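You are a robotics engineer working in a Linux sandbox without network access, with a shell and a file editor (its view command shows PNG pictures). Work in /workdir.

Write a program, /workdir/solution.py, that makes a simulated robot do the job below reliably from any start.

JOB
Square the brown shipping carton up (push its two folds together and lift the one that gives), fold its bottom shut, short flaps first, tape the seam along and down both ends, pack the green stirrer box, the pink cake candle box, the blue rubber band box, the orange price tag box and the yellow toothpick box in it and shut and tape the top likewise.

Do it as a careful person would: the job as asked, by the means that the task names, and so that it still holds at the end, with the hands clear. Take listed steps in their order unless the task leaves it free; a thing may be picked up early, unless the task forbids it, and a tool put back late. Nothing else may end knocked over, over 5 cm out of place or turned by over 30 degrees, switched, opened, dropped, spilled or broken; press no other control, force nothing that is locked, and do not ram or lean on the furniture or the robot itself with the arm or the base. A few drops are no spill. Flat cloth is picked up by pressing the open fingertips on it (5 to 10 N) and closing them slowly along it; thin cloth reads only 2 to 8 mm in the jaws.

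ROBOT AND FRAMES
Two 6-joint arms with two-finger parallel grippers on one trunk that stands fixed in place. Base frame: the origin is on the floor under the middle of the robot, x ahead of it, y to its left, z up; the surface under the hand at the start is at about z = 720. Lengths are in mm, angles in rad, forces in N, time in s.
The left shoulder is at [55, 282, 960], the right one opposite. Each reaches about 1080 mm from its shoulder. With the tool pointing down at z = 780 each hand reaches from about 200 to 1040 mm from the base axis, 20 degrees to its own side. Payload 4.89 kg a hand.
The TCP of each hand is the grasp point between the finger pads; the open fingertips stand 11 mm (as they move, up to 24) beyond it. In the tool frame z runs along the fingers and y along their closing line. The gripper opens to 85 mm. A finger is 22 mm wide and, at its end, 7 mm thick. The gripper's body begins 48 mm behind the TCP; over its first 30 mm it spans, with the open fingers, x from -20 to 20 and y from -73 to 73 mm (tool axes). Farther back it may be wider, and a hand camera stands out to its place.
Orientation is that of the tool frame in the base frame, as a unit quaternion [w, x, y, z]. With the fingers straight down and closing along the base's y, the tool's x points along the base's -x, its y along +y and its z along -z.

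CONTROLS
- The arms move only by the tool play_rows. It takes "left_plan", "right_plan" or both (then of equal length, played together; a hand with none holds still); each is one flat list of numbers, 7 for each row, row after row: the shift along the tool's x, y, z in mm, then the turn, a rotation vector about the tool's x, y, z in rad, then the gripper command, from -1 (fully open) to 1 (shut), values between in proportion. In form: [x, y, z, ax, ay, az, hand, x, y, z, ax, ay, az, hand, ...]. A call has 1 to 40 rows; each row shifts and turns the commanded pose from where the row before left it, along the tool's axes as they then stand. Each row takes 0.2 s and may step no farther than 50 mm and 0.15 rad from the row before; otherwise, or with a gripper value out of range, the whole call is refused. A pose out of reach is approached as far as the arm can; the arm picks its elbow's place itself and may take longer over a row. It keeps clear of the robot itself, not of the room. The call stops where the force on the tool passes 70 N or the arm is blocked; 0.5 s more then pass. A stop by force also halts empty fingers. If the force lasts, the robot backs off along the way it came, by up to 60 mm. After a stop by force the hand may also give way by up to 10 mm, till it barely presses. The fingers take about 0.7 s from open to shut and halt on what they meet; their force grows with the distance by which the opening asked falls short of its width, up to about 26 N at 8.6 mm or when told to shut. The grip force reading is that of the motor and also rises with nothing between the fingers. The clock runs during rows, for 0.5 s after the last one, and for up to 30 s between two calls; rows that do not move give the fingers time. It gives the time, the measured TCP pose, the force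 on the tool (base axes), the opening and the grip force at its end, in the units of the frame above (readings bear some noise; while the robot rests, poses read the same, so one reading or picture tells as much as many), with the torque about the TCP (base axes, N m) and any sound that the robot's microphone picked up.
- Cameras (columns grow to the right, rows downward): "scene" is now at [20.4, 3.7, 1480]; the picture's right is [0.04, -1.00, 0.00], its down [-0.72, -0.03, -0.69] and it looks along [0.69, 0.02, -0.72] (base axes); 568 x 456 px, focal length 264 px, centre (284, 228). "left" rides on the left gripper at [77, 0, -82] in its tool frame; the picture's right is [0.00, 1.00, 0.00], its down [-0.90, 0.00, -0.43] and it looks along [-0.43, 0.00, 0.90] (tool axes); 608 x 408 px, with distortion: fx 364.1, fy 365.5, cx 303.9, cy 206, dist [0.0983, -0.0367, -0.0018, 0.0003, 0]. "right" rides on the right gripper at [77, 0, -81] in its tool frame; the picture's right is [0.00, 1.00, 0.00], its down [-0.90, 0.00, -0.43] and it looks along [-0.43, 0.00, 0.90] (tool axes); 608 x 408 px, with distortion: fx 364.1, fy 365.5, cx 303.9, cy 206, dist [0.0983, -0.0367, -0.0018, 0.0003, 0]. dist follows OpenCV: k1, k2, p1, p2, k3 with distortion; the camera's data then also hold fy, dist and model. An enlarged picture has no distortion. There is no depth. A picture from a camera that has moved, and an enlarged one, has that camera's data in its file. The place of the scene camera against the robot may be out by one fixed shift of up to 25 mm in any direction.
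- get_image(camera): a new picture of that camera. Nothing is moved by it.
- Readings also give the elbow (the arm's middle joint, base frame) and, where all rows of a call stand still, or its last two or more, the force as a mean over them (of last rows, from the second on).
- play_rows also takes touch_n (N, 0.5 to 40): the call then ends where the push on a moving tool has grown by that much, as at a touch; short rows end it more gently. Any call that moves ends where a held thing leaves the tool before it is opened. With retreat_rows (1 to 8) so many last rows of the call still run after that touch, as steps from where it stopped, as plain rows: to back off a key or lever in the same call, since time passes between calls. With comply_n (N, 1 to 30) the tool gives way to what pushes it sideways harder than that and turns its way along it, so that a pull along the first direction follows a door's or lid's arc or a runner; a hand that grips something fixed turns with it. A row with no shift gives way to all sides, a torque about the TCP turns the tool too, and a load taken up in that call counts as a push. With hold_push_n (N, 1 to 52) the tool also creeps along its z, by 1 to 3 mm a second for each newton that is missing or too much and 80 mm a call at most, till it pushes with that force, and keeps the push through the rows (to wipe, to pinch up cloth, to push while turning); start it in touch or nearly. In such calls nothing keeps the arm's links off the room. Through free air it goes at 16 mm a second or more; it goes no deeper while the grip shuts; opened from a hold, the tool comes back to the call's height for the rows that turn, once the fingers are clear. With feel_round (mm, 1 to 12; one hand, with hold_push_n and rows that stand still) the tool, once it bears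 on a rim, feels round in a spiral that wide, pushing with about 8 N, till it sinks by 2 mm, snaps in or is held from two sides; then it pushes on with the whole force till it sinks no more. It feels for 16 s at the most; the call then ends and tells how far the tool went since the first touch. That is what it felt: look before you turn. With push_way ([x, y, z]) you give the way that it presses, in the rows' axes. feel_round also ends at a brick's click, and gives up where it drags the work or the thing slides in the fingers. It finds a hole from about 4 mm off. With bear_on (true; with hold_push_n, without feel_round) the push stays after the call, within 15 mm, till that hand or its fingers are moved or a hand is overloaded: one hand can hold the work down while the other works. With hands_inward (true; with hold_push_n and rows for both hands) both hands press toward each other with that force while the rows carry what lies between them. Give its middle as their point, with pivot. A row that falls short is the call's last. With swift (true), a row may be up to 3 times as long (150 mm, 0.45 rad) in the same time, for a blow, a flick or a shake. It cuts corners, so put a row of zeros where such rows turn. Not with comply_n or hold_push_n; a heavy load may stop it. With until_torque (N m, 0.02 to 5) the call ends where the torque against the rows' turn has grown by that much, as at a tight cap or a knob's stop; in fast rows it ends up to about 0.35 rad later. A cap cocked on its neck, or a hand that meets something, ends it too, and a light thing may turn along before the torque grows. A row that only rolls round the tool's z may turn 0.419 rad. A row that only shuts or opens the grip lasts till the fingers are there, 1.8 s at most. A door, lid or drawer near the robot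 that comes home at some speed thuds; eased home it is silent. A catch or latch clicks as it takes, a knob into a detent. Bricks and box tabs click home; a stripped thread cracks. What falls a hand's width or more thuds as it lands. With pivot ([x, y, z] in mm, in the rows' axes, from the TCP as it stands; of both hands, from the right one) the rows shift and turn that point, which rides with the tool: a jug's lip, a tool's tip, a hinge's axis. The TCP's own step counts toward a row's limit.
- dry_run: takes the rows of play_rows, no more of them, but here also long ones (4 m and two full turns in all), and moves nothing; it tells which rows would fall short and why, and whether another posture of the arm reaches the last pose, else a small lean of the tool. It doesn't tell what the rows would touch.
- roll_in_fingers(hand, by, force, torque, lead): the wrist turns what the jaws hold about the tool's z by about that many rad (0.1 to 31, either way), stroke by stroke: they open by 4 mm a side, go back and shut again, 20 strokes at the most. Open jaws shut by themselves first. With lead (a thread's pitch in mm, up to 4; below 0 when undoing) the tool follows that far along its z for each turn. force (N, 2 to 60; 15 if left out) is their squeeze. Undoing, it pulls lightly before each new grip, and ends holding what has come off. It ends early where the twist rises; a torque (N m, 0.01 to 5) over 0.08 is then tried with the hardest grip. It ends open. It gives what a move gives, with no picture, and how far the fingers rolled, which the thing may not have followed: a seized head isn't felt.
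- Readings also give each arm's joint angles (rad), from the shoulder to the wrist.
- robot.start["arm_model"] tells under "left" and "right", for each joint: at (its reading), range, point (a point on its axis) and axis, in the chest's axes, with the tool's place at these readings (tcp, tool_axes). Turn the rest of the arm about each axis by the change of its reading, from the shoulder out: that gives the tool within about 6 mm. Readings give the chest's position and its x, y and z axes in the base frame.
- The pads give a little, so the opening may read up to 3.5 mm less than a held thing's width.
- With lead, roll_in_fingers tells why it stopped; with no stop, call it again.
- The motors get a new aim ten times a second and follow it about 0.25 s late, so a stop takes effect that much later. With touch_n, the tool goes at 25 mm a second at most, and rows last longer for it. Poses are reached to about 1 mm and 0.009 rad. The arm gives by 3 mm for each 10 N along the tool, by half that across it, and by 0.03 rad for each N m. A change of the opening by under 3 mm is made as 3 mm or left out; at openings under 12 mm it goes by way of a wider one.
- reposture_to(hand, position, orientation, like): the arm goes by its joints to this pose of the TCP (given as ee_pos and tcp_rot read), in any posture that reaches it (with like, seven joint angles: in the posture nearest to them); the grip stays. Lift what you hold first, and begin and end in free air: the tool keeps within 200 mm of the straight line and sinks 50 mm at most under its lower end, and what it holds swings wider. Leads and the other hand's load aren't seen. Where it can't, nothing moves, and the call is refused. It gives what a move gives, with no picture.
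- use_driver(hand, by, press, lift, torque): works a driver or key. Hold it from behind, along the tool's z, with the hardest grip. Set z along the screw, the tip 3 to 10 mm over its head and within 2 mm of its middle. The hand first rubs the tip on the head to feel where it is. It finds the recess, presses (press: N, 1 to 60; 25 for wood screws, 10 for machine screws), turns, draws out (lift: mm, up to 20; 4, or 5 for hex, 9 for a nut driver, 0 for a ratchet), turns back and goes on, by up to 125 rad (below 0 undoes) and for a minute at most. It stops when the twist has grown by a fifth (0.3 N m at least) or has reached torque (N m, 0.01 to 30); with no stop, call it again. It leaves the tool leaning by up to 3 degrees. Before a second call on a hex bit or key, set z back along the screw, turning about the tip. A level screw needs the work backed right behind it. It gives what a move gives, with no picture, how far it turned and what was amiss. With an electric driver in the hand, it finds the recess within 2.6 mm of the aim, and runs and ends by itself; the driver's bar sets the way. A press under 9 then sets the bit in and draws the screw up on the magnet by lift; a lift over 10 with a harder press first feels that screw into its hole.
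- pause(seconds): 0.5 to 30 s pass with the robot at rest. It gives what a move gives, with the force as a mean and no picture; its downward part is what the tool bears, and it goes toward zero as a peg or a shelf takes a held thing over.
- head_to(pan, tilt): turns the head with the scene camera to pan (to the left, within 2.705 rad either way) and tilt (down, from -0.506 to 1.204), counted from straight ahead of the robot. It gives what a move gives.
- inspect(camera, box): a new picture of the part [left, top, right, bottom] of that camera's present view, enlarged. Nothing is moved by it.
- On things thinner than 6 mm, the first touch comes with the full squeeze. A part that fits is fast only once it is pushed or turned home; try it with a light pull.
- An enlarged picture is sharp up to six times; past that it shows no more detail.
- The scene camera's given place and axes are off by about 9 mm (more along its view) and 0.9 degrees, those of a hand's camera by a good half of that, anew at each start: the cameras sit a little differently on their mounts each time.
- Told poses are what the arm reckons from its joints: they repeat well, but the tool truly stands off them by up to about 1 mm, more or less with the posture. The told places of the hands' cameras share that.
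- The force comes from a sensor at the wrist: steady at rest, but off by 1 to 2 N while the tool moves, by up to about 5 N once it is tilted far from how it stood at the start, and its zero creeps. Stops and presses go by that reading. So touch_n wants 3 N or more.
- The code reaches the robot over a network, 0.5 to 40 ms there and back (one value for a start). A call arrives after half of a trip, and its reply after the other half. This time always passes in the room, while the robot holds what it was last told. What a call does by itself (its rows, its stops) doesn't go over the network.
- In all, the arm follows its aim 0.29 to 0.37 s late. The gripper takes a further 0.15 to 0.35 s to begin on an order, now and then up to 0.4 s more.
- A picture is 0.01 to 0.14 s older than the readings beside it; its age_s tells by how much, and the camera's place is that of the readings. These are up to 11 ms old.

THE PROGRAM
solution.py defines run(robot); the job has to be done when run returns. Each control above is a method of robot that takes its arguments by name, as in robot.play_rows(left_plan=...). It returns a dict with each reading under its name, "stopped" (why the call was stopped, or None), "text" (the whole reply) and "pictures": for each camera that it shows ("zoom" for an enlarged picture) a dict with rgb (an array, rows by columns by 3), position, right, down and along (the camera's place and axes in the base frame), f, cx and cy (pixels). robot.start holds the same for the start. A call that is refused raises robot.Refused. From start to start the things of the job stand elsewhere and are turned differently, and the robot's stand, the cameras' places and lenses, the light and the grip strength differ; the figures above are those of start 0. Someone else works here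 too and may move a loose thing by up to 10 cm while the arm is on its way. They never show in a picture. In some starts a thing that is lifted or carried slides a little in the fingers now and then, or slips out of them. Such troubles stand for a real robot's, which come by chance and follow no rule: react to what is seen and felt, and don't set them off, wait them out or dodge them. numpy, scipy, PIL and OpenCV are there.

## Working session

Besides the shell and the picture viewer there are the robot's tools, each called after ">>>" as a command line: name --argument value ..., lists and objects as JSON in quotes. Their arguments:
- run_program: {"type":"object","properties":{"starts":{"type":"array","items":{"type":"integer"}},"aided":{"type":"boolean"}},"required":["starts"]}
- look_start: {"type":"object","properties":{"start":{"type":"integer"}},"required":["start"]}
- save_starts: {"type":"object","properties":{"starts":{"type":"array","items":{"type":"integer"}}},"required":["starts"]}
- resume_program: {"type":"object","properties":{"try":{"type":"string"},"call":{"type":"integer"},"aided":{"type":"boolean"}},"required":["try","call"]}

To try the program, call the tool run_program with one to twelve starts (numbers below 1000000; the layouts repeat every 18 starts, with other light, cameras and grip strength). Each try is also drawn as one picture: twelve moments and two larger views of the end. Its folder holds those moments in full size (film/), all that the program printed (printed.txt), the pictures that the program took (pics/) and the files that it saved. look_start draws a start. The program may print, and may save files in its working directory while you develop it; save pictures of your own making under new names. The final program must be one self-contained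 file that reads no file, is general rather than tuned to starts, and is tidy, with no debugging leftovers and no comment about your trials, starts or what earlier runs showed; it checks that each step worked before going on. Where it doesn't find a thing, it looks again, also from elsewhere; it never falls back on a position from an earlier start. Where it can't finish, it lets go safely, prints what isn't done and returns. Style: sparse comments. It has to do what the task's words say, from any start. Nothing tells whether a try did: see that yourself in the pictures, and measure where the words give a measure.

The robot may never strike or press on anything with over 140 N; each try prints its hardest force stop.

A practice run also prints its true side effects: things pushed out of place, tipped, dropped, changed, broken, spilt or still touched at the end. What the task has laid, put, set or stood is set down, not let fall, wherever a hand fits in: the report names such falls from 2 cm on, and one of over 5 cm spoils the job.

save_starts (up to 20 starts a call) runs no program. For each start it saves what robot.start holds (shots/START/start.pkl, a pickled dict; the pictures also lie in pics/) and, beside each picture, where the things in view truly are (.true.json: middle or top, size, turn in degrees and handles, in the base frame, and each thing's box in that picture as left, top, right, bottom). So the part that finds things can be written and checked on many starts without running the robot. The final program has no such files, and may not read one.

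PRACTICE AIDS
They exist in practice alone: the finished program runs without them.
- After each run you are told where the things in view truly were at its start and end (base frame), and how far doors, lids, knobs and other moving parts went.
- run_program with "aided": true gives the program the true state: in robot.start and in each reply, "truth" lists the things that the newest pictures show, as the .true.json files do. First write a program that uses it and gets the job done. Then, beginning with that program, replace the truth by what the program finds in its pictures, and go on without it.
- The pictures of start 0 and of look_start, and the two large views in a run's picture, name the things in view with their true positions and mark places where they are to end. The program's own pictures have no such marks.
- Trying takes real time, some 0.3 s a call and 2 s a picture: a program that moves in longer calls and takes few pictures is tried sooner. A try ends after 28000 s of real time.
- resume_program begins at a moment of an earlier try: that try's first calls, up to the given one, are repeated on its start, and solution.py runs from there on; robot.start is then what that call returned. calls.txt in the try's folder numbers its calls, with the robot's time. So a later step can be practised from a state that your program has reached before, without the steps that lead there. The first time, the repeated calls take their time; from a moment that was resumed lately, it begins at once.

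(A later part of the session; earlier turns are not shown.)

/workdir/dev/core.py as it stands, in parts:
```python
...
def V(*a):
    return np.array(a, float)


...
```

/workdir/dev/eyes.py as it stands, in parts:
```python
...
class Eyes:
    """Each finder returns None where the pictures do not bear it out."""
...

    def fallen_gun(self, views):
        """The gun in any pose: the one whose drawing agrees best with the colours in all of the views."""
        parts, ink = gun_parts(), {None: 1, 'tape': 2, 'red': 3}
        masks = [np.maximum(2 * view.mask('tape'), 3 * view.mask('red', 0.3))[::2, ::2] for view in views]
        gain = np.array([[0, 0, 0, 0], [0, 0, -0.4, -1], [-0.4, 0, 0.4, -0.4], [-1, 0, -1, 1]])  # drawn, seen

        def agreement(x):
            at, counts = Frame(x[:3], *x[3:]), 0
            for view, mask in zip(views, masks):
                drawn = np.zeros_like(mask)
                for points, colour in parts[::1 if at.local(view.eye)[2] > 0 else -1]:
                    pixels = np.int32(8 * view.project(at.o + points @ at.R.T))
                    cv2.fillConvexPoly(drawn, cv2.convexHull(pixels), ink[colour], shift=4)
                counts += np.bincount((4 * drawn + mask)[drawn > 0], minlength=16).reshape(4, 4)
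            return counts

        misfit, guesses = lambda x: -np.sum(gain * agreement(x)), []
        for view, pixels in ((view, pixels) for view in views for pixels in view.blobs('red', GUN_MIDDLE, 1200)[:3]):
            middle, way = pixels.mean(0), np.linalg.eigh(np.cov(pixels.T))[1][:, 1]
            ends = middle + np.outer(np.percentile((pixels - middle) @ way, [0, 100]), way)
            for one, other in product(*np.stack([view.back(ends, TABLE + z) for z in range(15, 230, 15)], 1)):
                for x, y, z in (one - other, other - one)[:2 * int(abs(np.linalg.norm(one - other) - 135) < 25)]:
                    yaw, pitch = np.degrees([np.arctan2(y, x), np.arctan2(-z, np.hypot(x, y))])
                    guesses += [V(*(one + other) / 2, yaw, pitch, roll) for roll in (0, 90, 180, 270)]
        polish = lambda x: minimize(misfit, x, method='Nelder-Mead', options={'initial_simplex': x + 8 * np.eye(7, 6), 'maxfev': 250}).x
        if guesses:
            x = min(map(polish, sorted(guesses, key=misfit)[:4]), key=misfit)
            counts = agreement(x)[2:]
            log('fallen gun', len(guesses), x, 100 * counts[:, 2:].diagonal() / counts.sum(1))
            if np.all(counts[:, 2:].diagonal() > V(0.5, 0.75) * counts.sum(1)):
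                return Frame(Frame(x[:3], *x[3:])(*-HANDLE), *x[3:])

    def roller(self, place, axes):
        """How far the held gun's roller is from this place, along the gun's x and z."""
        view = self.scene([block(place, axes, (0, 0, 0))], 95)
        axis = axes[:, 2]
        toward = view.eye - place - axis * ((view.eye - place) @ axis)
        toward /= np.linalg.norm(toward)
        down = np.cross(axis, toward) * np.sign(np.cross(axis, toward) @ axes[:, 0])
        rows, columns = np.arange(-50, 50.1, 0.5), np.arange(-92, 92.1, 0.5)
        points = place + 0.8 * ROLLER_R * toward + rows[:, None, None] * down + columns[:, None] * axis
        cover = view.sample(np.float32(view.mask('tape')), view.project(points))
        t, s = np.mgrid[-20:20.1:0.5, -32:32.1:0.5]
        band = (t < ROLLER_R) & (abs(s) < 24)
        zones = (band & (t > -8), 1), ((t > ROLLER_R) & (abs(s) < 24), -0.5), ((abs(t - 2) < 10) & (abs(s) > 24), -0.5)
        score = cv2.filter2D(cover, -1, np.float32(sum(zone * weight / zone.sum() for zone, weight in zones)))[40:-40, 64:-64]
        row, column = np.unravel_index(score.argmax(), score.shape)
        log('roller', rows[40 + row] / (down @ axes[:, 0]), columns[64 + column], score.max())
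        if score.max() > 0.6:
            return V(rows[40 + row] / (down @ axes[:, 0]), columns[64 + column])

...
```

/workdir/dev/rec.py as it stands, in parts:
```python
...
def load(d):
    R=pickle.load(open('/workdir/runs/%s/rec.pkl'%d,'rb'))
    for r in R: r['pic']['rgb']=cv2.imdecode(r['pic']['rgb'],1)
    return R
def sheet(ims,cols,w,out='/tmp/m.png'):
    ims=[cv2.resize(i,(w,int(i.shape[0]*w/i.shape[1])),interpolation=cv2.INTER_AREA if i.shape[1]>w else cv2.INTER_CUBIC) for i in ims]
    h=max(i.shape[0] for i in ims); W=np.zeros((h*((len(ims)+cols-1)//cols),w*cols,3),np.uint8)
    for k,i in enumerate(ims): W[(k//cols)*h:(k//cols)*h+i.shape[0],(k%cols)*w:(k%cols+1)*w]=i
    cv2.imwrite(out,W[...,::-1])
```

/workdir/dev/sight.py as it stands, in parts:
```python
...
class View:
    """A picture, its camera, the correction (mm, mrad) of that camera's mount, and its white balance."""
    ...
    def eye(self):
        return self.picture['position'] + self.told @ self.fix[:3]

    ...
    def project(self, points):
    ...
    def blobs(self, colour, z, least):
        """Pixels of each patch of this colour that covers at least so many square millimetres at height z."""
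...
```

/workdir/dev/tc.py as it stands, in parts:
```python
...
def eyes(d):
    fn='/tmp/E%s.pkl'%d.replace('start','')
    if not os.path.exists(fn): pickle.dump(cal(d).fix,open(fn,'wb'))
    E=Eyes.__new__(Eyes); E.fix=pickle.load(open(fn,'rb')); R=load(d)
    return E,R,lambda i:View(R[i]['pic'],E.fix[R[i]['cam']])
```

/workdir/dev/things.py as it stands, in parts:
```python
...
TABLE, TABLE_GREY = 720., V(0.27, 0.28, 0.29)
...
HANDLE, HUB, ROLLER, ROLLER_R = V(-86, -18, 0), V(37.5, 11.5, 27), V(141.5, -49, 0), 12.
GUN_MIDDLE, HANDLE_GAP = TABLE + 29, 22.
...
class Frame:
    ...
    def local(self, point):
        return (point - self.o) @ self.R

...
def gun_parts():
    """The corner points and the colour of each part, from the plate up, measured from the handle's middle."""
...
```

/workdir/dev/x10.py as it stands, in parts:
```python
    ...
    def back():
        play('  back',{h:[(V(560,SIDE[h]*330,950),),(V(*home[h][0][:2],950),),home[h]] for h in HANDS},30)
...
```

>>> run_program --starts '[8003,8004,8005,8008,8009,8011]' --aided true

```text
start 8003: the program ran to its end; ended at 195 s after 128 calls; force stops 0; side effects: none; picture: runs/073_start8003/film.png
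truly, at the start (base frame, mm): green stirrer box middle [672.0, 233.0, 747.0], turned -99.0 degrees; brown shipping carton inside top [735.0, 2.0, 793.0], turned -90.0 degrees; pink cake candle box middle [756.0, 223.0, 745.0], turned -93.0 degrees; blue rubber band box middle [810.0, -313.0, 749.0], turned -100.0 degrees; orange price tag box middle [861.0, 296.0, 744.0], turned -93.0 degrees; yellow toothpick box middle [721.0, -302.0, 747.0], turned -94.0 degrees; short goods board middle [768.0, -308.0, 726.0], turned -97.0 degrees; brown shipping carton right bottom flap middle [698.0, -173.0, 724.0], turned to -0.0 degrees (shut 90.0, open 0.0); brown shipping carton right wall middle [780.0, -173.0, 724.0], turned to 2.0 degrees (shut 90.0, open 0.0); brown shipping carton back bottom flap middle [694.0, -138.0, 731.0], turned to 0.0 degrees (shut 90.0, open 0.0); brown shipping carton back wall middle [780.0, -138.0, 731.0], turned to 178.0 degrees (shut 90.0, open 0.0); brown shipping carton right top flap middle [862.0, -173.0, 724.0], turned to -0.0 degrees (shut 90.0, open 0.0); red tape gun middle [808.0, -478.0, 749.0], turned 11.0 degrees; brown shipping carton back top flap middle [866.0, -138.0, 731.0], turned to 0.0 degrees (shut 90.0, open 0.0); lid front flap middle [431.0, 642.0, 644.0], turned to 16.5 degrees (shut 74.0, open 0.0); lid front flap middle [432.0, 640.0, 639.0], turned to 9.6 degrees (shut 74.0, open 0.0)
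truly, at the end (base frame, mm): brown shipping carton middle [707.0, 16.0, 841.0], turned 179.0 degrees; green stirrer box middle [672.0, 233.0, 747.0], turned -99.0 degrees; brown shipping carton inside top [707.0, -56.0, 886.0], turned 179.0 degrees; pink cake candle box middle [756.0, 223.0, 745.0], turned -93.0 degrees; blue rubber band box middle [810.0, -314.0, 749.0], turned -100.0 degrees; orange price tag box middle [861.0, 296.0, 744.0], turned -93.0 degrees; yellow toothpick box middle [641.0, -285.0, 741.0], turned -6.0 degrees; brown shipping carton right bottom flap middle [633.0, -56.0, 889.0], turned to 88.5 degrees (shut 90.0, open 0.0); brown shipping carton back bottom flap middle [701.0, -99.0, 914.0], turned to 52.2 degrees (shut 90.0, open 0.0); brown shipping carton front bottom flap middle [707.0, -12.0, 914.0], turned to 52.3 degrees (shut 90.0, open 0.0); brown shipping carton right wall middle [597.0, -55.0, 841.0], turned to 87.6 degrees (shut 90.0, open 0.0); brown shipping carton left bottom flap middle [775.0, -55.0, 889.0], turned to 88.5 degrees (shut 90.0, open 0.0); brown shipping carton back wall middle [700.0, -127.0, 841.0], turned to 92.4 degrees (shut 90.0, open 0.0); brown shipping carton left wall middle [811.0, -57.0, 841.0], turned to 87.6 degrees (shut 90.0, open 0.0); brown shipping carton right top flap middle [597.0, -54.0, 759.0], turned to 0.4 degrees (shut 90.0, open 0.0); brown shipping carton back top flap middle [700.0, -127.0, 755.0], turned to 0.4 degrees (shut 90.0, open 0.0)
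truly, parts that move: brown shipping carton right bottom flap turns from 90 (shut) to 0 (open) degrees: -0 at the start, -0 to 91 on the way, 88.5 at the end; brown shipping carton right wall turns from 90 (shut) to 0 (open) degrees: 2 at the start, 2 to 135 on the way, 87.6 at the end; brown shipping carton back bottom flap turns from 90 (shut) to 0 (open) degrees: 0 at the start, 0 to 90.4 on the way, 52.2 at the end; brown shipping carton back wall turns from 90 (shut) to 0 (open) degrees: 178 at the start, 45 to 178 on the way, 92.4 at the end; brown shipping carton right top flap turns from 90 (shut) to 0 (open) degrees: -0 at the start, -0 to 0.4 on the way, 0.4 at the end; brown shipping carton back top flap turns from 90 (shut) to 0 (open) degrees: 0 at the start, 0 to 2.5 on the way, 0.4 at the end; lid front flap turns from 74 (shut) to 0 (open) degrees: 16.5 at the start, 16.5 to 16.5 on the way, 16.5 at the end; lid front flap turns from 74 (shut) to 0 (open) degrees: 9.6 at the start, 9.6 to 9.6 on the way, 9.6 at the end
dropped A 9 15 164.8
Stopped: the tape gun fell and lies upside down. Not done: tape the bottom, lay the tape gun aside, turn it over, pack the goods, shut the top, tape the top, put the tape gun back.

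start 8004: the program ran to its end; ended at 287 s after 201 calls; force stops 0; side effects: none; picture: runs/073_start8004/film.png
truly, at the start (base frame, mm): brown shipping carton middle [795.0, 8.0, 722.0], turned -72.0 degrees; green stirrer box middle [708.0, 220.0, 747.0], turned 69.0 degrees; brown shipping carton inside top [752.0, -5.0, 793.0], turned -72.0 degrees; pink cake candle box middle [810.0, 222.0, 745.0], turned -86.0 degrees; blue rubber band box middle [845.0, -316.0, 749.0], turned -91.0 degrees; orange price tag box middle [898.0, 199.0, 746.0], turned 126.0 degrees; yellow toothpick box middle [755.0, -320.0, 747.0], turned -85.0 degrees; brown shipping carton back bottom flap middle [755.0, -151.0, 731.0], turned to 0.0 degrees (shut 90.0, open 0.0); brown shipping carton right bottom flap middle [769.0, -184.0, 724.0], turned to -0.0 degrees (shut 90.0, open 0.0); short goods board middle [803.0, -318.0, 726.0], turned -88.0 degrees; long goods board middle [850.0, 222.0, 730.0], turned -90.0 degrees; brown shipping carton left bottom flap middle [706.0, 17.0, 728.0], turned to 0.0 degrees (shut 90.0, open 0.0); brown shipping carton left wall middle [784.0, 42.0, 728.0], turned to 2.0 degrees (shut 90.0, open 0.0); brown shipping carton back wall middle [837.0, -125.0, 731.0], turned to 178.0 degrees (shut 90.0, open 0.0); brown shipping carton front bottom flap middle [713.0, -18.0, 722.0], turned to 0.0 degrees (shut 90.0, open 0.0); brown shipping carton left top flap middle [863.0, 67.0, 728.0], turned to 0.0 degrees (shut 90.0, open 0.0)
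truly, at the end (base frame, mm): brown shipping carton middle [747.0, 21.0, 841.0], turned -177.0 degrees; green stirrer box middle [708.0, 220.0, 747.0], turned 69.0 degrees; brown shipping carton inside top [751.0, -51.0, 886.0], turned -177.0 degrees; pink cake candle box middle [810.0, 222.0, 745.0], turned -86.0 degrees; blue rubber band box middle [846.0, -336.0, 749.0], turned -103.0 degrees; orange price tag box middle [898.0, 199.0, 746.0], turned 126.0 degrees; yellow toothpick box middle [755.0, -320.0, 747.0], turned -85.0 degrees; brown shipping carton front bottom flap middle [749.0, -15.0, 892.0], turned to 90.3 degrees (shut 90.0, open 0.0); brown shipping carton back bottom flap middle [746.0, -87.0, 892.0], turned to 90.2 degrees (shut 90.0, open 0.0); brown shipping carton left bottom flap middle [818.0, -46.0, 888.0], turned to 90.0 degrees (shut 90.0, open 0.0); brown shipping carton right bottom flap middle [676.0, -56.0, 888.0], turned to 90.0 degrees (shut 90.0, open 0.0); brown shipping carton left wall middle [854.0, -46.0, 841.0], turned to 87.2 degrees (shut 90.0, open 0.0); brown shipping carton right wall middle [641.0, -56.0, 841.0], turned to 87.2 degrees (shut 90.0, open 0.0); brown shipping carton back wall middle [748.0, -123.0, 841.0], turned to 92.8 degrees (shut 90.0, open 0.0); brown shipping carton front top flap middle [747.0, 20.0, 755.0], turned to 1.4 degrees (shut 90.0, open 0.0); long goods board middle [850.0, 222.0, 730.0], turned -90.0 degrees
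truly, parts that move: brown shipping carton back bottom flap turns from 90 (shut) to 0 (open) degrees: 0 at the start, 0 to 90.4 on the way, 90.2 at the end; brown shipping carton right bottom flap turns from 90 (shut) to 0 (open) degrees: -0 at the start, -0 to 91.3 on the way, 90 at the end; brown shipping carton left bottom flap turns from 90 (shut) to 0 (open) degrees: 0 at the start, 0 to 93 on the way, 90 at the end; brown shipping carton left wall turns from 90 (shut) to 0 (open) degrees: 2 at the start, 2 to 135 on the way, 87.2 at the end; brown shipping carton back wall turns from 90 (shut) to 0 (open) degrees: 178 at the start, 45 to 178 on the way, 92.8 at the end; brown shipping carton front bottom flap turns from 90 (shut) to 0 (open) degrees: 0 at the start, 0 to 90.3 on the way, 90.3 at the end; brown shipping carton left top flap turns from 90 (shut) to 0 (open) degrees: 0 at the start, 0 to 0 on the way, 0 at the end; brown shipping carton front top flap turns from 90 (shut) to 0 (open) degrees: 0 at the start, 0 to 2 on the way, 1.4 at the end
dropped C 4 6 219.9
Stopped: the tape gun fell and was not found again. Not done: lay the tape gun aside, turn it over, pack the goods, shut the top, tape the top, put the tape gun back.

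start 8005: the program ran to its end; ended at 275 s after 180 calls; force stops 0; side effects: none; picture: runs/073_start8005/film.png
truly, at the start (base frame, mm): brown shipping carton middle [792.0, 17.0, 722.0], turned -99.0 degrees; green stirrer box middle [725.0, 222.0, 747.0], turned -92.0 degrees; brown shipping carton inside top [748.0, 24.0, 793.0], turned -99.0 degrees; pink cake candle box middle [810.0, 222.0, 745.0], turned -86.0 degrees; blue rubber band box middle [840.0, -330.0, 749.0], turned -95.0 degrees; orange price tag box middle [897.0, 265.0, 746.0], turned -80.0 degrees; yellow toothpick box middle [750.0, -327.0, 747.0], turned -89.0 degrees; brown shipping carton right bottom flap middle [682.0, -142.0, 724.0], turned to -0.0 degrees (shut 90.0, open 0.0); brown shipping carton back bottom flap middle [684.0, -107.0, 731.0], turned to 0.0 degrees (shut 90.0, open 0.0); short goods board middle [798.0, -329.0, 726.0], turned -92.0 degrees; brown shipping carton right wall middle [763.0, -156.0, 724.0], turned to 2.0 degrees (shut 90.0, open 0.0); brown shipping carton back wall middle [769.0, -121.0, 731.0], turned to 178.0 degrees (shut 90.0, open 0.0); brown shipping carton right top flap middle [845.0, -169.0, 724.0], turned to -0.0 degrees (shut 90.0, open 0.0); brown shipping carton left bottom flap middle [716.0, 65.0, 728.0], turned to 0.0 degrees (shut 90.0, open 0.0); long goods board middle [850.0, 222.0, 730.0], turned -90.0 degrees; brown shipping carton back top flap middle [854.0, -135.0, 731.0], turned to 0.0 degrees (shut 90.0, open 0.0)
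truly, at the end (base frame, mm): brown shipping carton middle [735.0, 35.0, 841.0], turned -170.0 degrees; green stirrer box middle [725.0, 222.0, 747.0], turned -92.0 degrees; brown shipping carton inside top [748.0, -36.0, 886.0], turned -170.0 degrees; pink cake candle box middle [810.0, 222.0, 745.0], turned -86.0 degrees; blue rubber band box middle [840.0, -330.0, 749.0], turned -95.0 degrees; orange price tag box middle [897.0, 265.0, 746.0], turned -80.0 degrees; brown shipping carton left bottom flap middle [815.0, -22.0, 888.0], turned to 90.0 degrees (shut 90.0, open 0.0); brown shipping carton back bottom flap middle [748.0, -73.0, 892.0], turned to 90.2 degrees (shut 90.0, open 0.0); brown shipping carton front bottom flap middle [742.0, 0.0, 892.0], turned to 90.3 degrees (shut 90.0, open 0.0); brown shipping carton left wall middle [850.0, -18.0, 841.0], turned to 87.2 degrees (shut 90.0, open 0.0); brown shipping carton right bottom flap middle [675.0, -51.0, 888.0], turned to 90.0 degrees (shut 90.0, open 0.0); brown shipping carton back wall middle [755.0, -108.0, 841.0], turned to 92.8 degrees (shut 90.0, open 0.0); brown shipping carton right wall middle [640.0, -56.0, 841.0], turned to 87.2 degrees (shut 90.0, open 0.0); brown shipping carton front top flap middle [735.0, 34.0, 755.0], turned to 1.5 degrees (shut 90.0, open 0.0); brown shipping carton left top flap middle [850.0, -18.0, 759.0], turned to 0.0 degrees (shut 90.0, open 0.0); brown shipping carton back top flap middle [755.0, -108.0, 755.0], turned to 0.1 degrees (shut 90.0, open 0.0)
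truly, parts that move: brown shipping carton right bottom flap turns from 90 (shut) to 0 (open) degrees: -0 at the start, -0 to 92.2 on the way, 90 at the end; brown shipping carton back bottom flap turns from 90 (shut) to 0 (open) degrees: 0 at the start, 0 to 90.4 on the way, 90.2 at the end; brown shipping carton right wall turns from 90 (shut) to 0 (open) degrees: 2 at the start, 2 to 135 on the way, 87.2 at the end; brown shipping carton back wall turns from 90 (shut) to 0 (open) degrees: 178 at the start, 45 to 178 on the way, 92.8 at the end; brown shipping carton right top flap turns from 90 (shut) to 0 (open) degrees: -0 at the start, -0 to 0.3 on the way, 0.3 at the end; brown shipping carton left bottom flap turns from 90 (shut) to 0 (open) degrees: 0 at the start, 0 to 92 on the way, 90 at the end; brown shipping carton back top flap turns from 90 (shut) to 0 (open) degrees: 0 at the start, -0.1 to 2.3 on the way, 0.1 at the end; brown shipping carton left wall turns from 90 (shut) to 0 (open) degrees: 2 at the start, 2 to 135 on the way, 87.2 at the end
dropped D 0 15 241.9
Stopped: the tape gun fell and lies out of reach. Not done: lay the tape gun aside, turn it over, pack the goods, shut the top, tape the top, put the tape gun back.

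start 8008: the program ran to its end; ended at 282 s after 191 calls; force stops 0; side effects: none; picture: runs/073_start8008/film.png
truly, at the start (base frame, mm): brown shipping carton middle [793.0, -46.0, 722.0], turned -89.0 degrees; green stirrer box middle [662.0, 178.0, 747.0], turned -94.0 degrees; brown shipping carton inside top [749.0, -47.0, 793.0], turned -89.0 degrees; pink cake candle box middle [747.0, 176.0, 745.0], turned -88.0 degrees; blue rubber band box middle [764.0, -378.0, 749.0], turned -95.0 degrees; orange price tag box middle [829.0, 174.0, 746.0], turned -95.0 degrees; yellow toothpick box middle [674.0, -376.0, 747.0], turned -89.0 degrees; long goods board middle [787.0, 175.0, 730.0], turned -92.0 degrees; brown shipping carton back bottom flap middle [709.0, -188.0, 731.0], turned to 0.0 degrees (shut 90.0, open 0.0); rubber ball middle [912.0, 171.0, 754.0], turned -92.0 degrees; brown shipping carton front bottom flap middle [707.0, -48.0, 722.0], turned to 0.0 degrees (shut 90.0, open 0.0); brown shipping carton left bottom flap middle [710.0, -13.0, 728.0], turned to 0.0 degrees (shut 90.0, open 0.0); short goods board middle [722.0, -377.0, 726.0], turned -92.0 degrees; brown shipping carton back wall middle [796.0, -186.0, 731.0], turned to 178.0 degrees (shut 90.0, open 0.0)
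truly, at the end (base frame, mm): brown shipping carton middle [690.0, -16.0, 841.0], turned -172.0 degrees; green stirrer box middle [662.0, 178.0, 747.0], turned -94.0 degrees; brown shipping carton inside top [699.0, -87.0, 886.0], turned -172.0 degrees; pink cake candle box middle [747.0, 176.0, 745.0], turned -88.0 degrees; blue rubber band box middle [764.0, -378.0, 749.0], turned -95.0 degrees; orange price tag box middle [829.0, 174.0, 746.0], turned -95.0 degrees; yellow toothpick box middle [674.0, -376.0, 747.0], turned -89.0 degrees; brown shipping carton front bottom flap middle [695.0, -51.0, 892.0], turned to 90.3 degrees (shut 90.0, open 0.0); brown shipping carton left bottom flap middle [766.0, -76.0, 888.0], turned to 90.0 degrees (shut 90.0, open 0.0); brown shipping carton back bottom flap middle [698.0, -124.0, 892.0], turned to 90.2 degrees (shut 90.0, open 0.0); brown shipping carton right bottom flap middle [626.0, -98.0, 888.0], turned to 90.0 degrees (shut 90.0, open 0.0); brown shipping carton left wall middle [802.0, -73.0, 841.0], turned to 87.2 degrees (shut 90.0, open 0.0); brown shipping carton right wall middle [590.0, -101.0, 841.0], turned to 87.2 degrees (shut 90.0, open 0.0); brown shipping carton back wall middle [702.0, -159.0, 841.0], turned to 92.8 degrees (shut 90.0, open 0.0); brown shipping carton front top flap middle [690.0, -17.0, 755.0], turned to 1.4 degrees (shut 90.0, open 0.0); long goods board middle [787.0, 175.0, 730.0], turned -92.0 degrees
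truly, parts that move: brown shipping carton back bottom flap turns from 90 (shut) to 0 (open) degrees: 0 at the start, 0 to 90.4 on the way, 90.2 at the end; brown shipping carton front bottom flap turns from 90 (shut) to 0 (open) degrees: 0 at the start, 0 to 90.3 on the way, 90.3 at the end; brown shipping carton left bottom flap turns from 90 (shut) to 0 (open) degrees: 0 at the start, 0 to 94.8 on the way, 90 at the end; brown shipping carton back wall turns from 90 (shut) to 0 (open) degrees: 178 at the start, 45 to 178 on the way, 92.8 at the end; brown shipping carton right bottom flap turns from 90 (shut) to 0 (open) degrees: -0 at the start, -0 to 91.8 on the way, 90 at the end; brown shipping carton left wall turns from 90 (shut) to 0 (open) degrees: 2 at the start, 2 to 135 on the way, 87.2 at the end; brown shipping carton right wall turns from 90 (shut) to 0 (open) degrees: 2 at the start, 2 to 135 on the way, 87.2 at the end; brown shipping carton back top flap turns from 90 (shut) to 0 (open) degrees: 0 at the start, 0 to 3.6 on the way, 1.5 at the end
dropped C 3 6 223.4
Stopped: the tape gun fell and was not found again. Not done: lay the tape gun aside, turn it over, pack the goods, shut the top, tape the top, put the tape gun back.

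start 8009: the program ran to its end; ended at 285 s after 191 calls; force stops 0; side effects: none; picture: runs/073_start8009/film.png
truly, at the start (base frame, mm): brown shipping carton middle [769.0, -8.0, 722.0], turned -84.0 degrees; green stirrer box middle [673.0, 216.0, 747.0], turned -90.0 degrees; brown shipping carton inside top [725.0, -12.0, 793.0], turned -84.0 degrees; pink cake candle box middle [758.0, 218.0, 745.0], turned -84.0 degrees; blue rubber band box middle [805.0, -317.0, 749.0], turned -92.0 degrees; orange price tag box middle [840.0, 221.0, 746.0], turned -91.0 degrees; yellow toothpick box middle [715.0, -319.0, 747.0], turned -86.0 degrees; long goods board middle [798.0, 220.0, 730.0], turned -88.0 degrees; short goods board middle [763.0, -318.0, 726.0], turned -89.0 degrees; brown shipping carton back bottom flap middle [698.0, -156.0, 731.0], turned to 0.0 degrees (shut 90.0, open 0.0); rubber ball middle [923.0, 224.0, 754.0], turned -88.0 degrees; brown shipping carton back wall middle [784.0, -147.0, 731.0], turned to 178.0 degrees (shut 90.0, open 0.0); brown shipping carton left bottom flap middle [683.0, 19.0, 728.0], turned to 0.0 degrees (shut 90.0, open 0.0); brown shipping carton left wall middle [765.0, 27.0, 728.0], turned to 2.0 degrees (shut 90.0, open 0.0); red tape gun middle [808.0, -483.0, 749.0], turned 11.0 degrees; brown shipping carton front bottom flap middle [683.0, -17.0, 722.0], turned to 0.0 degrees (shut 90.0, open 0.0)
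truly, at the end (base frame, mm): brown shipping carton middle [695.0, 67.0, 841.0], turned -167.0 degrees; green stirrer box middle [673.0, 216.0, 747.0], turned -90.0 degrees; brown shipping carton inside top [711.0, -3.0, 886.0], turned -167.0 degrees; pink cake candle box middle [758.0, 218.0, 745.0], turned -84.0 degrees; blue rubber band box middle [804.0, -334.0, 749.0], turned -93.0 degrees; orange price tag box middle [840.0, 221.0, 746.0], turned -91.0 degrees; yellow toothpick box middle [626.0, -340.0, 735.0], turned 97.0 degrees; brown shipping carton front bottom flap middle [703.0, 32.0, 892.0], turned to 90.2 degrees (shut 90.0, open 0.0); brown shipping carton left bottom flap middle [777.0, 13.0, 888.0], turned to 89.9 degrees (shut 90.0, open 0.0); brown shipping carton right bottom flap middle [639.0, -21.0, 888.0], turned to 89.9 degrees (shut 90.0, open 0.0); brown shipping carton back bottom flap middle [713.0, -40.0, 892.0], turned to 90.1 degrees (shut 90.0, open 0.0); brown shipping carton left wall middle [812.0, 20.0, 841.0], turned to 87.2 degrees (shut 90.0, open 0.0); brown shipping carton right wall middle [604.0, -28.0, 841.0], turned to 87.2 degrees (shut 90.0, open 0.0); brown shipping carton back wall middle [720.0, -75.0, 841.0], turned to 92.8 degrees (shut 90.0, open 0.0); brown shipping carton front top flap middle [695.0, 66.0, 755.0], turned to 1.5 degrees (shut 90.0, open 0.0); brown shipping carton left top flap middle [812.0, 20.0, 759.0], turned to 0.0 degrees (shut 90.0, open 0.0)
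truly, parts that move: brown shipping carton back bottom flap turns from 90 (shut) to 0 (open) degrees: 0 at the start, 0 to 90.4 on the way, 90.1 at the end; brown shipping carton back wall turns from 90 (shut) to 0 (open) degrees: 178 at the start, 45.1 to 178 on the way, 92.8 at the end; brown shipping carton left bottom flap turns from 90 (shut) to 0 (open) degrees: 0 at the start, 0 to 93 on the way, 89.9 at the end; brown shipping carton left wall turns from 90 (shut) to 0 (open) degrees: 2 at the start, 2 to 134.9 on the way, 87.2 at the end; brown shipping carton front bottom flap turns from 90 (shut) to 0 (open) degrees: 0 at the start, 0 to 90.2 on the way, 90.2 at the end; brown shipping carton right bottom flap turns from 90 (shut) to 0 (open) degrees: -0 at the start, -0 to 91.9 on the way, 89.9 at the end; brown shipping carton left top flap turns from 90 (shut) to 0 (open) degrees: 0 at the start, 0 to 0 on the way, 0 at the end; brown shipping carton right wall turns from 90 (shut) to 0 (open) degrees: 2 at the start, 2 to 134.9 on the way, 87.2 at the end
dropped D 0 15 219.7
Stopped: the tape gun fell and was not found again. Not done: lay the tape gun aside, turn it over, pack the goods, shut the top, tape the top, put the tape gun back.

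start 8011: the program ran to its end; ended at 503 s after 318 calls; force stops 0; side effects: none; picture: runs/073_start8011/film.png
truly, at the start (base frame, mm): brown shipping carton middle [808.0, -48.0, 722.0], turned -91.0 degrees; green stirrer box middle [722.0, 189.0, 747.0], turned -95.0 degrees; brown shipping carton inside top [764.0, -47.0, 793.0], turned -91.0 degrees; pink cake candle box middle [807.0, 184.0, 745.0], turned -89.0 degrees; blue rubber band box middle [836.0, -373.0, 749.0], turned -100.0 degrees; orange price tag box middle [950.0, 115.0, 746.0], turned 2.0 degrees; yellow toothpick box middle [747.0, -362.0, 747.0], turned -94.0 degrees; brown shipping carton right bottom flap middle [723.0, -222.0, 724.0], turned to -0.0 degrees (shut 90.0, open 0.0); short goods board middle [795.0, -368.0, 726.0], turned -97.0 degrees; brown shipping carton back bottom flap middle [719.0, -186.0, 731.0], turned to 0.0 degrees (shut 90.0, open 0.0); brown shipping carton back wall middle [806.0, -188.0, 731.0], turned to 178.0 degrees (shut 90.0, open 0.0); brown shipping carton back top flap middle [892.0, -190.0, 731.0], turned to 0.0 degrees (shut 90.0, open 0.0); red tape gun middle [843.0, -517.0, 749.0], turned 3.0 degrees; brown shipping carton left bottom flap middle [727.0, -11.0, 728.0], turned to 0.0 degrees (shut 90.0, open 0.0); brown shipping carton front bottom flap middle [722.0, -47.0, 722.0], turned to 0.0 degrees (shut 90.0, open 0.0); brown shipping carton left wall middle [809.0, -13.0, 728.0], turned to 2.0 degrees (shut 90.0, open 0.0)
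truly, at the end (base frame, mm): brown shipping carton middle [732.0, 9.0, 841.0], turned -158.0 degrees; green stirrer box middle [722.0, 189.0, 747.0], turned -95.0 degrees; brown shipping carton inside top [759.0, -57.0, 886.0], turned -158.0 degrees; pink cake candle box middle [807.0, 184.0, 745.0], turned -89.0 degrees; blue rubber band box middle [796.0, -385.0, 749.0], turned -80.0 degrees; orange price tag box middle [950.0, 115.0, 746.0], turned 2.0 degrees; yellow toothpick box middle [743.0, -362.0, 747.0], turned -91.0 degrees; brown shipping carton front bottom flap middle [746.0, -24.0, 892.0], turned to 90.3 degrees (shut 90.0, open 0.0); brown shipping carton left bottom flap middle [822.0, -30.0, 888.0], turned to 89.9 degrees (shut 90.0, open 0.0); brown shipping carton back bottom flap middle [767.0, -93.0, 892.0], turned to 90.2 degrees (shut 90.0, open 0.0); brown shipping carton right bottom flap middle [691.0, -87.0, 888.0], turned to 89.9 degrees (shut 90.0, open 0.0); brown shipping carton left wall middle [855.0, -18.0, 841.0], turned to 87.2 degrees (shut 90.0, open 0.0); brown shipping carton right wall middle [657.0, -99.0, 841.0], turned to 87.2 degrees (shut 90.0, open 0.0); brown shipping carton front top flap middle [732.0, 8.0, 755.0], turned to 1.5 degrees (shut 90.0, open 0.0); brown shipping carton back wall middle [780.0, -126.0, 841.0], turned to 92.8 degrees (shut 90.0, open 0.0); brown shipping carton left top flap middle [855.0, -18.0, 759.0], turned to 0.0 degrees (shut 90.0, open 0.0)
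truly, parts that move: brown shipping carton right bottom flap turns from 90 (shut) to 0 (open) degrees: -0 at the start, -0 to 90.9 on the way, 89.9 at the end; brown shipping carton back bottom flap turns from 90 (shut) to 0 (open) degrees: 0 at the start, 0 to 90.4 on the way, 90.2 at the end; brown shipping carton back wall turns from 90 (shut) to 0 (open) degrees: 178 at the start, 45 to 178 on the way, 92.8 at the end; brown shipping carton back top flap turns from 90 (shut) to 0 (open) degrees: 0 at the start, -1.2 to 2.9 on the way, -1.2 at the end; brown shipping carton left bottom flap turns from 90 (shut) to 0 (open) degrees: 0 at the start, 0 to 92.4 on the way, 89.9 at the end; brown shipping carton front bottom flap turns from 90 (shut) to 0 (open) degrees: 0 at the start, 0 to 90.3 on the way, 90.3 at the end; brown shipping carton left wall turns from 90 (shut) to 0 (open) degrees: 2 at the start, 2 to 135 on the way, 87.2 at the end; brown shipping carton left top flap turns from 90 (shut) to 0 (open) degrees: 0 at the start, 0 to 0 on the way, 0 at the end
dropped D 7 15 239.2
Stopped: the tape gun was not found at its place. Not done: lay the tape gun aside, turn it over, pack the goods, shut the top, tape the top, put the tape gun back.
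```

```bash
cd /workdir; for d in runs/073_*; do echo "== $d"; sed -n '/DROPPED/,$p' $d/log.txt | grep -v 'every row\|^ \|Traceback\|^$\| tape ' | cut -c1-170 | head -22; done
```

```text
== runs/073_start8003
165 DROPPED A 9 15
174 carton [705.1 -52.7  -0.3  -3. ] 0.59
180 fallen gun 1488 [ 855.4 -140.3  746.2 -143.8   -0.2  178.9] [66.2 80.5]
189 fallen gun 992 [ 854.6 -141.9  741.1 -143.2   -3.9  180.5] [56.6 81.5]
193 STOP stopped in row 4 (left hand): the held thing left the tool; the comman ['left'] [ 0.   0.2 -0.2] [-0.3  0.1 -0.9]
== runs/073_start8004
220 DROPPED C 4 6
220 carton [747.8 -52.8   2.8  -2.9] 0.88
236 carton [747.7 -50.2   2.7  -2.8] 0.61
243 fallen gun 2528 [ 965.1 -108.6  745.3 -160.8   -2.   -11. ] [54.  87.4]
253 fallen gun 1840 [ 968.2 -111.1  758.3 -161.3    5.3   -3. ] [31.1 77.7]
264 fallen gun 888 [ 968.4 -108.5  762.2 -160.7    5.5   -8.2] [67.3 89.3]
273 fallen gun 2176 [ 966.4 -110.1  751.3 -160.5    0.7   -3.8] [27.6 79.2]
282 fallen gun 2024 [ 969.6 -111.1  742.7 -158.3    4.4    5.4] [20.3 74.1]
== runs/073_start8005
242 DROPPED D 0 15
253 carton [745.4 -32.5   9.9  -2.7] 0.66
260 fallen gun 1632 [1027.1   42.8  743.8 -132.3    1.1    5.6] [85.6 75.2]
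270 fallen gun 2728 [1024.2   40.3  749.6 -132.5    1.6    4. ] [67.9 88.5]
== runs/073_start8008
223 DROPPED C 3 6
223 carton [697.1 -88.6   7.4  -2.7] 0.88
239 carton [696.8 -85.4   7.2  -2.7] 0.67
246 fallen gun 2240 [ 932.5  -83.   748.5 -137.2    0.1   -0.1] [75.7 85.7]
256 fallen gun 2512 [ 933.7  -79.6  748.1 -135.1    4.9    4.4] [36.5 72.9]
268 fallen gun 408 [ 877.1 -164.8  749.6   71.2   36.4   83.3] [27.1 93.2]
277 fallen gun 2264 [ 931.8  -79.2  749.  -132.6    6.6    6.3] [32.9 79.3]
== runs/073_start8009
220 DROPPED D 0 15
230 carton [717.9 -88.    4.1  -1.8] 0.27
230 carton [708.3  -2.7  12.2  -2.6] 0.64
238 fallen gun 2464 [ 972.1  -86.7  750.  -174.9    1.8   -6.3] [87.8 84.7]
249 fallen gun 2248 [ 972.2  -88.9  756.8 -174.7    2.1   -5.9] [36.7 87.4]
260 fallen gun 848 [ 974.5  -81.8  741.2 -172.5   -3.5  -10.7] [77.7 88.8]
270 fallen gun 2208 [ 970.1  -86.3  753.3 -173.1    0.7   -4.5] [38.1 86.4]
280 fallen gun 2272 [ 974.7  -87.2  746.1 -172.     4.1    3.8] [38.5 78.6]
== runs/073_start8011
239 DROPPED D 7 15
248 carton [757.  -82.7   0.7  -1.2] 0.21
248 carton [754.9 -56.6  19.9  -1.6] 0.62
257 fallen gun 1664 [ 892.7 -163.2  757.5  -70.9  -24.4  271.4] [85.9 82.5]
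267 fallen gun 1696 [ 892.5 -158.8  751.2  -70.4  -24.5  272.3] [90.  81.8]
267 way 55 180 -5 0
277 STOP stopped in row 4 (right hand): the force on the tool changed by as muc ['right'] [-1.7 -0.1 -1.1] [ 0.4 -0.2  1.8]
280 fetch -1 [-12.1  21.2  69.6] 0.00 [ 1.4 -0.3  1.9]
293 carton [752.9 -58.5  20.7   0.3] 0.65
300 fallen gun 1664 [ 891.8 -158.2  751.2  -71.1  -25.1  271.9] [88.6 84.2]
309 fallen gun 1720 [ 894.8 -153.7  743.1  -69.1  -24.4  279.8] [86.2 84.7]
309 way 55 180 -15 0
323 fetch -1 [0. 0. 0.] 35.9 [ 1.  -0.9  1.1]
337 carton [756.1 -57.2  20.7  -2.6] 0.72
344 fallen gun 1672 [ 894.1 -159.1  753.4  -68.8  -25.8  273.5] [85.8 85.8]
353 fallen gun 1704 [ 893.  -158.5  753.2  -67.8  -26.   271.4] [90.4 81.6]
353 way 55 180 -15 0
366 fetch -1 [0. 0. 0.] 34.0 [ 1.6 -0.2  1. ]
379 carton [755.9 -57.   20.7  -2.6] 0.71
386 fallen gun 1680 [ 893.4 -157.7  749.3  -66.7  -24.1  271.3] [92.3 82.6]
396 fallen gun 1712 [ 890.8 -158.8  753.4  -67.3  -25.9  271.9] [90.2 82.7]
396 way 55 180 -15 0
```

```bash
cd /workdir; cat > dev/tf.py <<'EOF'
import sys,glob; sys.path.insert(0,'/workdir/dev'); import rec
ims=[]
for d in sorted(glob.glob('/workdir/runs/%s_*'%sys.argv[1])):
    R=[r for r in rec.load(d.split('/')[-1]) if 'find_gun' in r['tag'] or 'around' in r['tag']]
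    print(d[-4:],len(R),[[(t['centre'],t['yaw'],t.get('tilt')) for t in r['truth'] if 'gun' in t['name']] for r in R[:1]])
    R=(R+R[-1:]*4)[:4]
    ims+=[r['pic']['rgb'] for r in R]
rec.sheet(ims,4,300)
EOF
python3 dev/tf.py 073
```

```text
8003 4 [[]]
8004 10 [[]]
8005 4 [[]]
8008 8 [[]]
8009 10 [[]]
8011 24 [[]]
```

View /tmp/m.png

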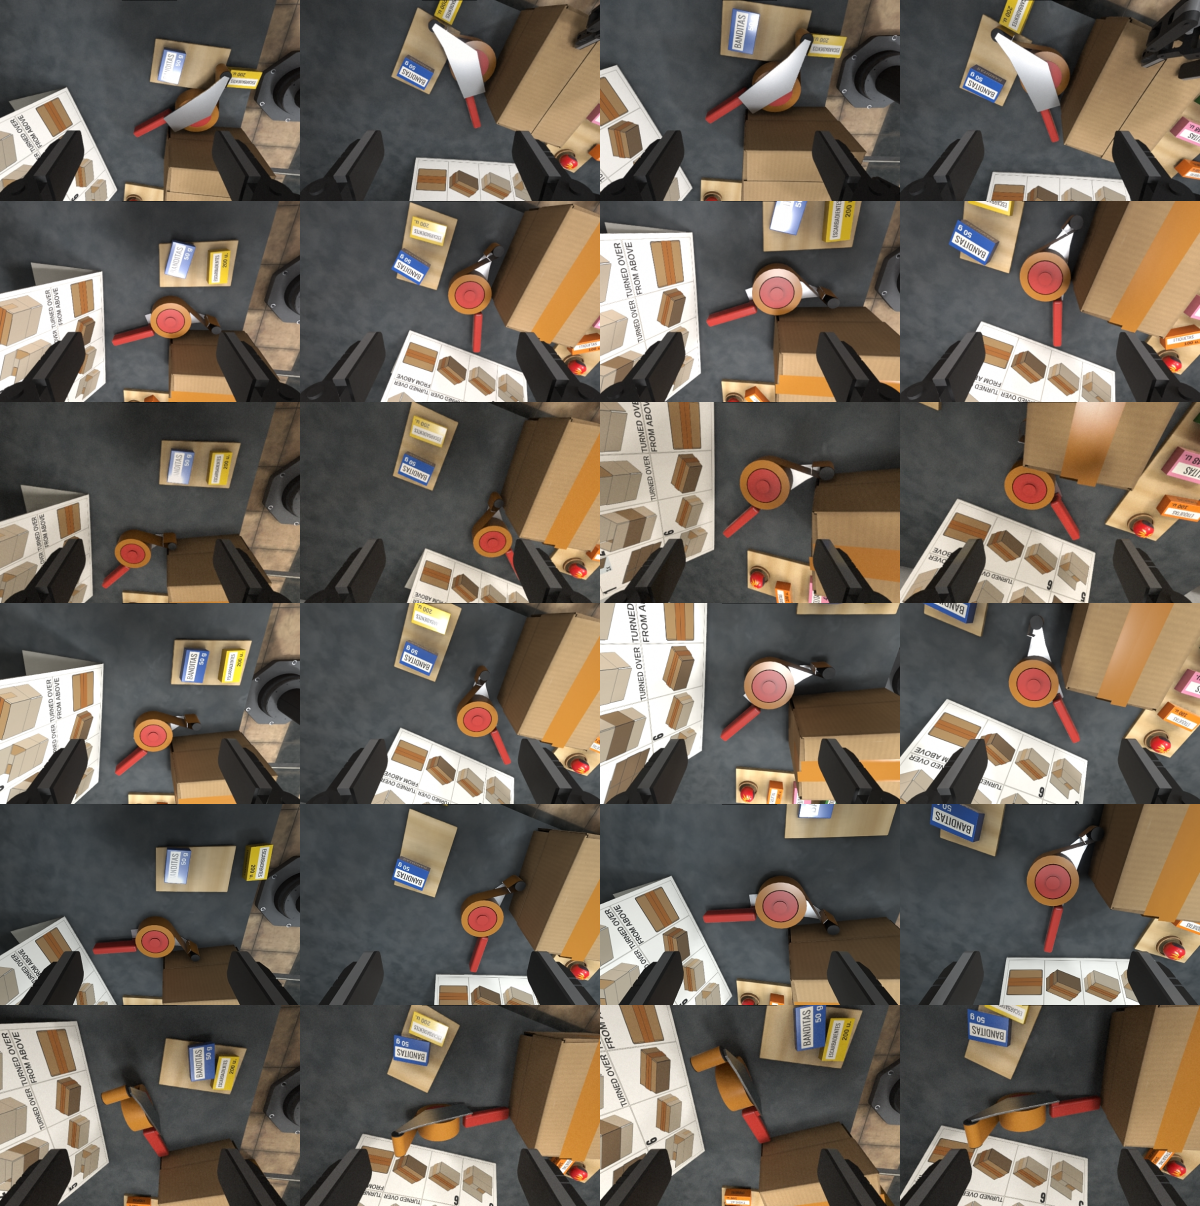

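```bash
cd /workdir; python3 - <<'EOF'
s=open('dev/eyes.py').read()
i=s.index("    def fallen_gun"); j=s.index("    def roller")
new='''    def fallen_gun(self, views):
        """The gun in any pose: the lowest one whose drawing agrees with the colours in all of the views."""
        parts, ink = gun_parts(), {None: 1, 'tape': 2, 'red': 3}
        outline = np.vstack([points for points, _ in parts])
        masks = [np.maximum(2 * view.mask('tape', GT), 3 * view.mask('red', GR))[::2, ::2] for view in views]
        gain = np.array([[0, 0, 0, 0], [0, 0, -0.4, -1], [-0.4, 0, 0.4, -0.4], [-1, 0, -1, 1]])  # drawn, seen

        def frame(x):
            at = Frame(x[:3], *x[3:])
            at.o[2] = max(at.o[2], TABLE - (outline @ at.R[2]).min())
            return at

        def agreement(at):
            counts = np.zeros((4, 4))
            for view, mask in zip(views, masks):
                drawn = np.zeros_like(mask)
                for points, colour in parts[::1 if at.local(view.eye)[2] > 0 else -1]:
                    pixels = np.int32(8 * view.project(at.o + points @ at.R.T))
                    cv2.fillConvexPoly(drawn, cv2.convexHull(pixels), ink[colour], shift=4)
                counts += np.bincount((4 * drawn + mask)[drawn > 0], minlength=16).reshape(4, 4)
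            return counts

        def misfit(x):
            at = frame(x)
            return GW * at(*-HANDLE)[2] + at.o[2] - x[2] - np.sum(gain * agreement(at))

        def polish(x):
            return minimize(misfit, x, method='Nelder-Mead', options={'initial_simplex': x + 8 * np.eye(7, 6), 'maxfev': 250}).x

        guesses = []
        for view, pixels in ((view, pixels) for view in views for pixels in view.blobs('red', GUN_MIDDLE, 1200)[:3]):
            middle, way = pixels.mean(0), np.linalg.eigh(np.cov(pixels.T))[1][:, 1]
            ends = middle + np.outer(np.percentile((pixels - middle) @ way, [0, 100]), way)
            for one, other in product(*np.stack([view.back(ends, TABLE + z) for z in range(15, 230, 15)], 1)):
                for x, y, z in (one - other, other - one)[:2 * int(abs(np.linalg.norm(one - other) - 135) < 25)]:
                    yaw, pitch = np.degrees([np.arctan2(y, x), np.arctan2(-z, np.hypot(x, y))])
                    guesses += [V(*(one + other) / 2, yaw, pitch, roll) for roll in (0, 90, 180, 270)]
        if guesses:
            at = frame(polish(min(map(polish, sorted(guesses, key=misfit)[:4]), key=misfit)))
            counts = agreement(at)[2:]
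            log('fallen gun', len(guesses), V(*at.o, at.yaw, at.pitch, at.roll), 100 * counts[:, 2:].diagonal() / (counts.sum(1) + 1))
            if np.all(counts[:, 2:].diagonal() > V(0.45, 0.7) * counts.sum(1)):
                return Frame(at(*-HANDLE), at.yaw, at.pitch, at.roll)

'''
open('dev/eyes.py','w').write(s[:i]+new+s[j:])
EOF
cat > dev/tg2.py <<'EOF'
import sys,glob,time; sys.path.insert(0,'/workdir/dev'); import rec
from multiprocessing import Pool
src=''.join(open('/workdir/dev/%s.py'%f).read() for f in ('core','sight','things','eyes','job')); exec(src)
np.set_printoptions(precision=0,suppress=True,linewidth=200)
def one(a):
    global GT,GR,GW,log
    d,(GT,GR,GW)=a; out=[]
    R=rec.load(d.split('/')[-1]); e=Eyes.__new__(Eyes); e.gain={}; e.fix={c:np.zeros(6) for c in ('scene','left','right')}
    for c in e.fix: e.view(c,{'pictures':{c:next(r for r in R if r['cam']==c)['pic']}})
    R=[r for r in R if 'around' in r['tag']][:8]
    log=lambda *a:out.append('%s%s'%(a[2],a[3]))
    for k in range(0,len(R)-1,2): e.fallen_gun([View(r['pic'],r['fix'],e.gain[r['cam']]) for r in R[k:k+2]])
    return d[-4:]+' '+' '.join(' '.join(o.split()) for o in out)
for P in eval(sys.argv[2]):
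    print(P)
    with Pool(4) as p: print('\n'.join(p.map(one,[(d,P) for d in sorted(glob.glob('/workdir/runs/%s_*'%sys.argv[1]))])))
EOF
nproc; OMP_NUM_THREADS=1 python3 dev/tg2.py 073 "[(0.3,0.3,0),(0.3,0.45,8),(0.45,0.45,20)]"
```

```text
2
(0.3, 0.3, 0)
8003 [ 854. -140. 741. -143. -4. 182.][79. 83.] [ 854. -140. 741. -142. -4. 181.][76. 81.]
8004 [ 966. -112. 755. -162. 2. -5.][91. 83.] [ 964. -110. 750. -160. -0. 2.][62. 79.] [ 965. -108. 758. -160. 2. -4.][83. 89.] [ 966. -109. 751. -160. 1. -1.][59. 79.]
8005 [1028. 38. 752. -135. 1. -1.][94. 74.] [1023. 39. 751. -133. 0. -0.][81. 90.]
8008 [ 930. -82. 750. -136. 0. -0.][92. 86.] [ 931. -82. 751. -136. 0. 4.][64. 72.] [ 827. -207. 818. 178. -43. 182.][76. 86.] [ 931. -83. 747. -136. -0. 0.][61. 80.]
8009 [ 969. -85. 749. -171. 0. 0.][95. 85.] [ 969. -87. 750. -173. -2. -7.][74. 89.] [ 969. -84. 747. -171. -1. 1.][94. 86.] [ 969. -87. 753. -174. -1. -7.][73. 87.]
8011 [ 889. -160. 758. -70. -23. 272.][94. 81.] [ 889. -159. 758. -70. -24. 271.][96. 79.] [ 888. -163. 760. -70. -24. 273.][91. 80.] [ 890. -163. 762. -72. -27. 273.][89. 81.]
(0.3, 0.45, 8)
8003 [ 854. -140. 742. -142. -3. 183.][78. 86.] [ 854. -141. 741. -143. -4. 182.][76. 85.]
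8004 [ 966. -111. 753. -161. 1. -5.][90. 86.] [ 965. -110. 751. -160. 1. -3.][61. 89.] [ 965. -108. 749. -159. 0. -2.][82. 93.] [ 966. -111. 752. -160. 1. -1.][59. 89.]
8005 [1025. 41. 747. -133. -0. -0.][94. 79.] [1025. 40. 752. -134. 1. -1.][81. 91.]
8008 [ 930. -81. 749. -136. 0. -1.][92. 88.] [ 932. -82. 747. -136. -0. 1.][64. 89.] [ 864. -192. 772. 176. -33. 215.][78. 76.] [ 929. -83. 747. -136. -0. 2.][59. 91.]
8009 [ 969. -85. 747. -171. -0. -0.][95. 86.] [ 970. -87. 754. -173. 0. -4.][75. 91.] [ 971. -87. 748. -173. -0. -1.][95. 87.] [ 969. -86. 749. -173. -1. -4.][73. 90.]
8011 [ 890. -158. 755. -69. -21. 271.][95. 81.] [ 890. -158. 757. -70. -23. 271.][96. 79.] [ 891. -158. 756. -70. -22. 272.][95. 81.] [ 891. -158. 755. -69. -21. 271.][97. 79.]
(0.45, 0.45, 20)
8003 [ 854. -141. 741. -143. -3. 180.][85. 88.] [ 853. -140. 740. -143. -4. 178.][89. 85.]
8004 [ 965. -112. 748. -161. -0. -2.][92. 86.] [ 965. -110. 750. -160. -0. -4.][71. 90.] [ 967. -109. 755. -161. 1. -6.][86. 92.] [ 966. -111. 748. -160. -0. -2.][71. 90.]
8005 [1025. 41. 747. -133. -0. 0.][95. 79.] [1024. 40. 747. -133. -0. 0.][93. 92.]
8008 [ 931. -82. 747. -136. -0. -0.][93. 88.] [ 931. -81. 747. -136. 0. -0.][70. 90.] [ 890. -152. 745. 77. -0. 180.][ 0. 71.] [ 931. -83. 748. -136. -0. 1.][73. 91.]
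8009 [ 969. -85. 747. -172. -0. -0.][95. 87.] [ 969. -85. 747. -172. -1. -1.][79. 91.] [ 969. -84. 747. -171. -0. 0.][96. 87.] [ 969. -85. 748. -172. -0. -2.][79. 89.]
8011 [ 890. -157. 755. -69. -21. 270.][96. 81.] [ 890. -155. 755. -69. -21. 271.][96. 80.] [ 890. -157. 755. -69. -21. 271.][96. 80.] [ 891. -158. 755. -69. -21. 270.][97. 79.]
```

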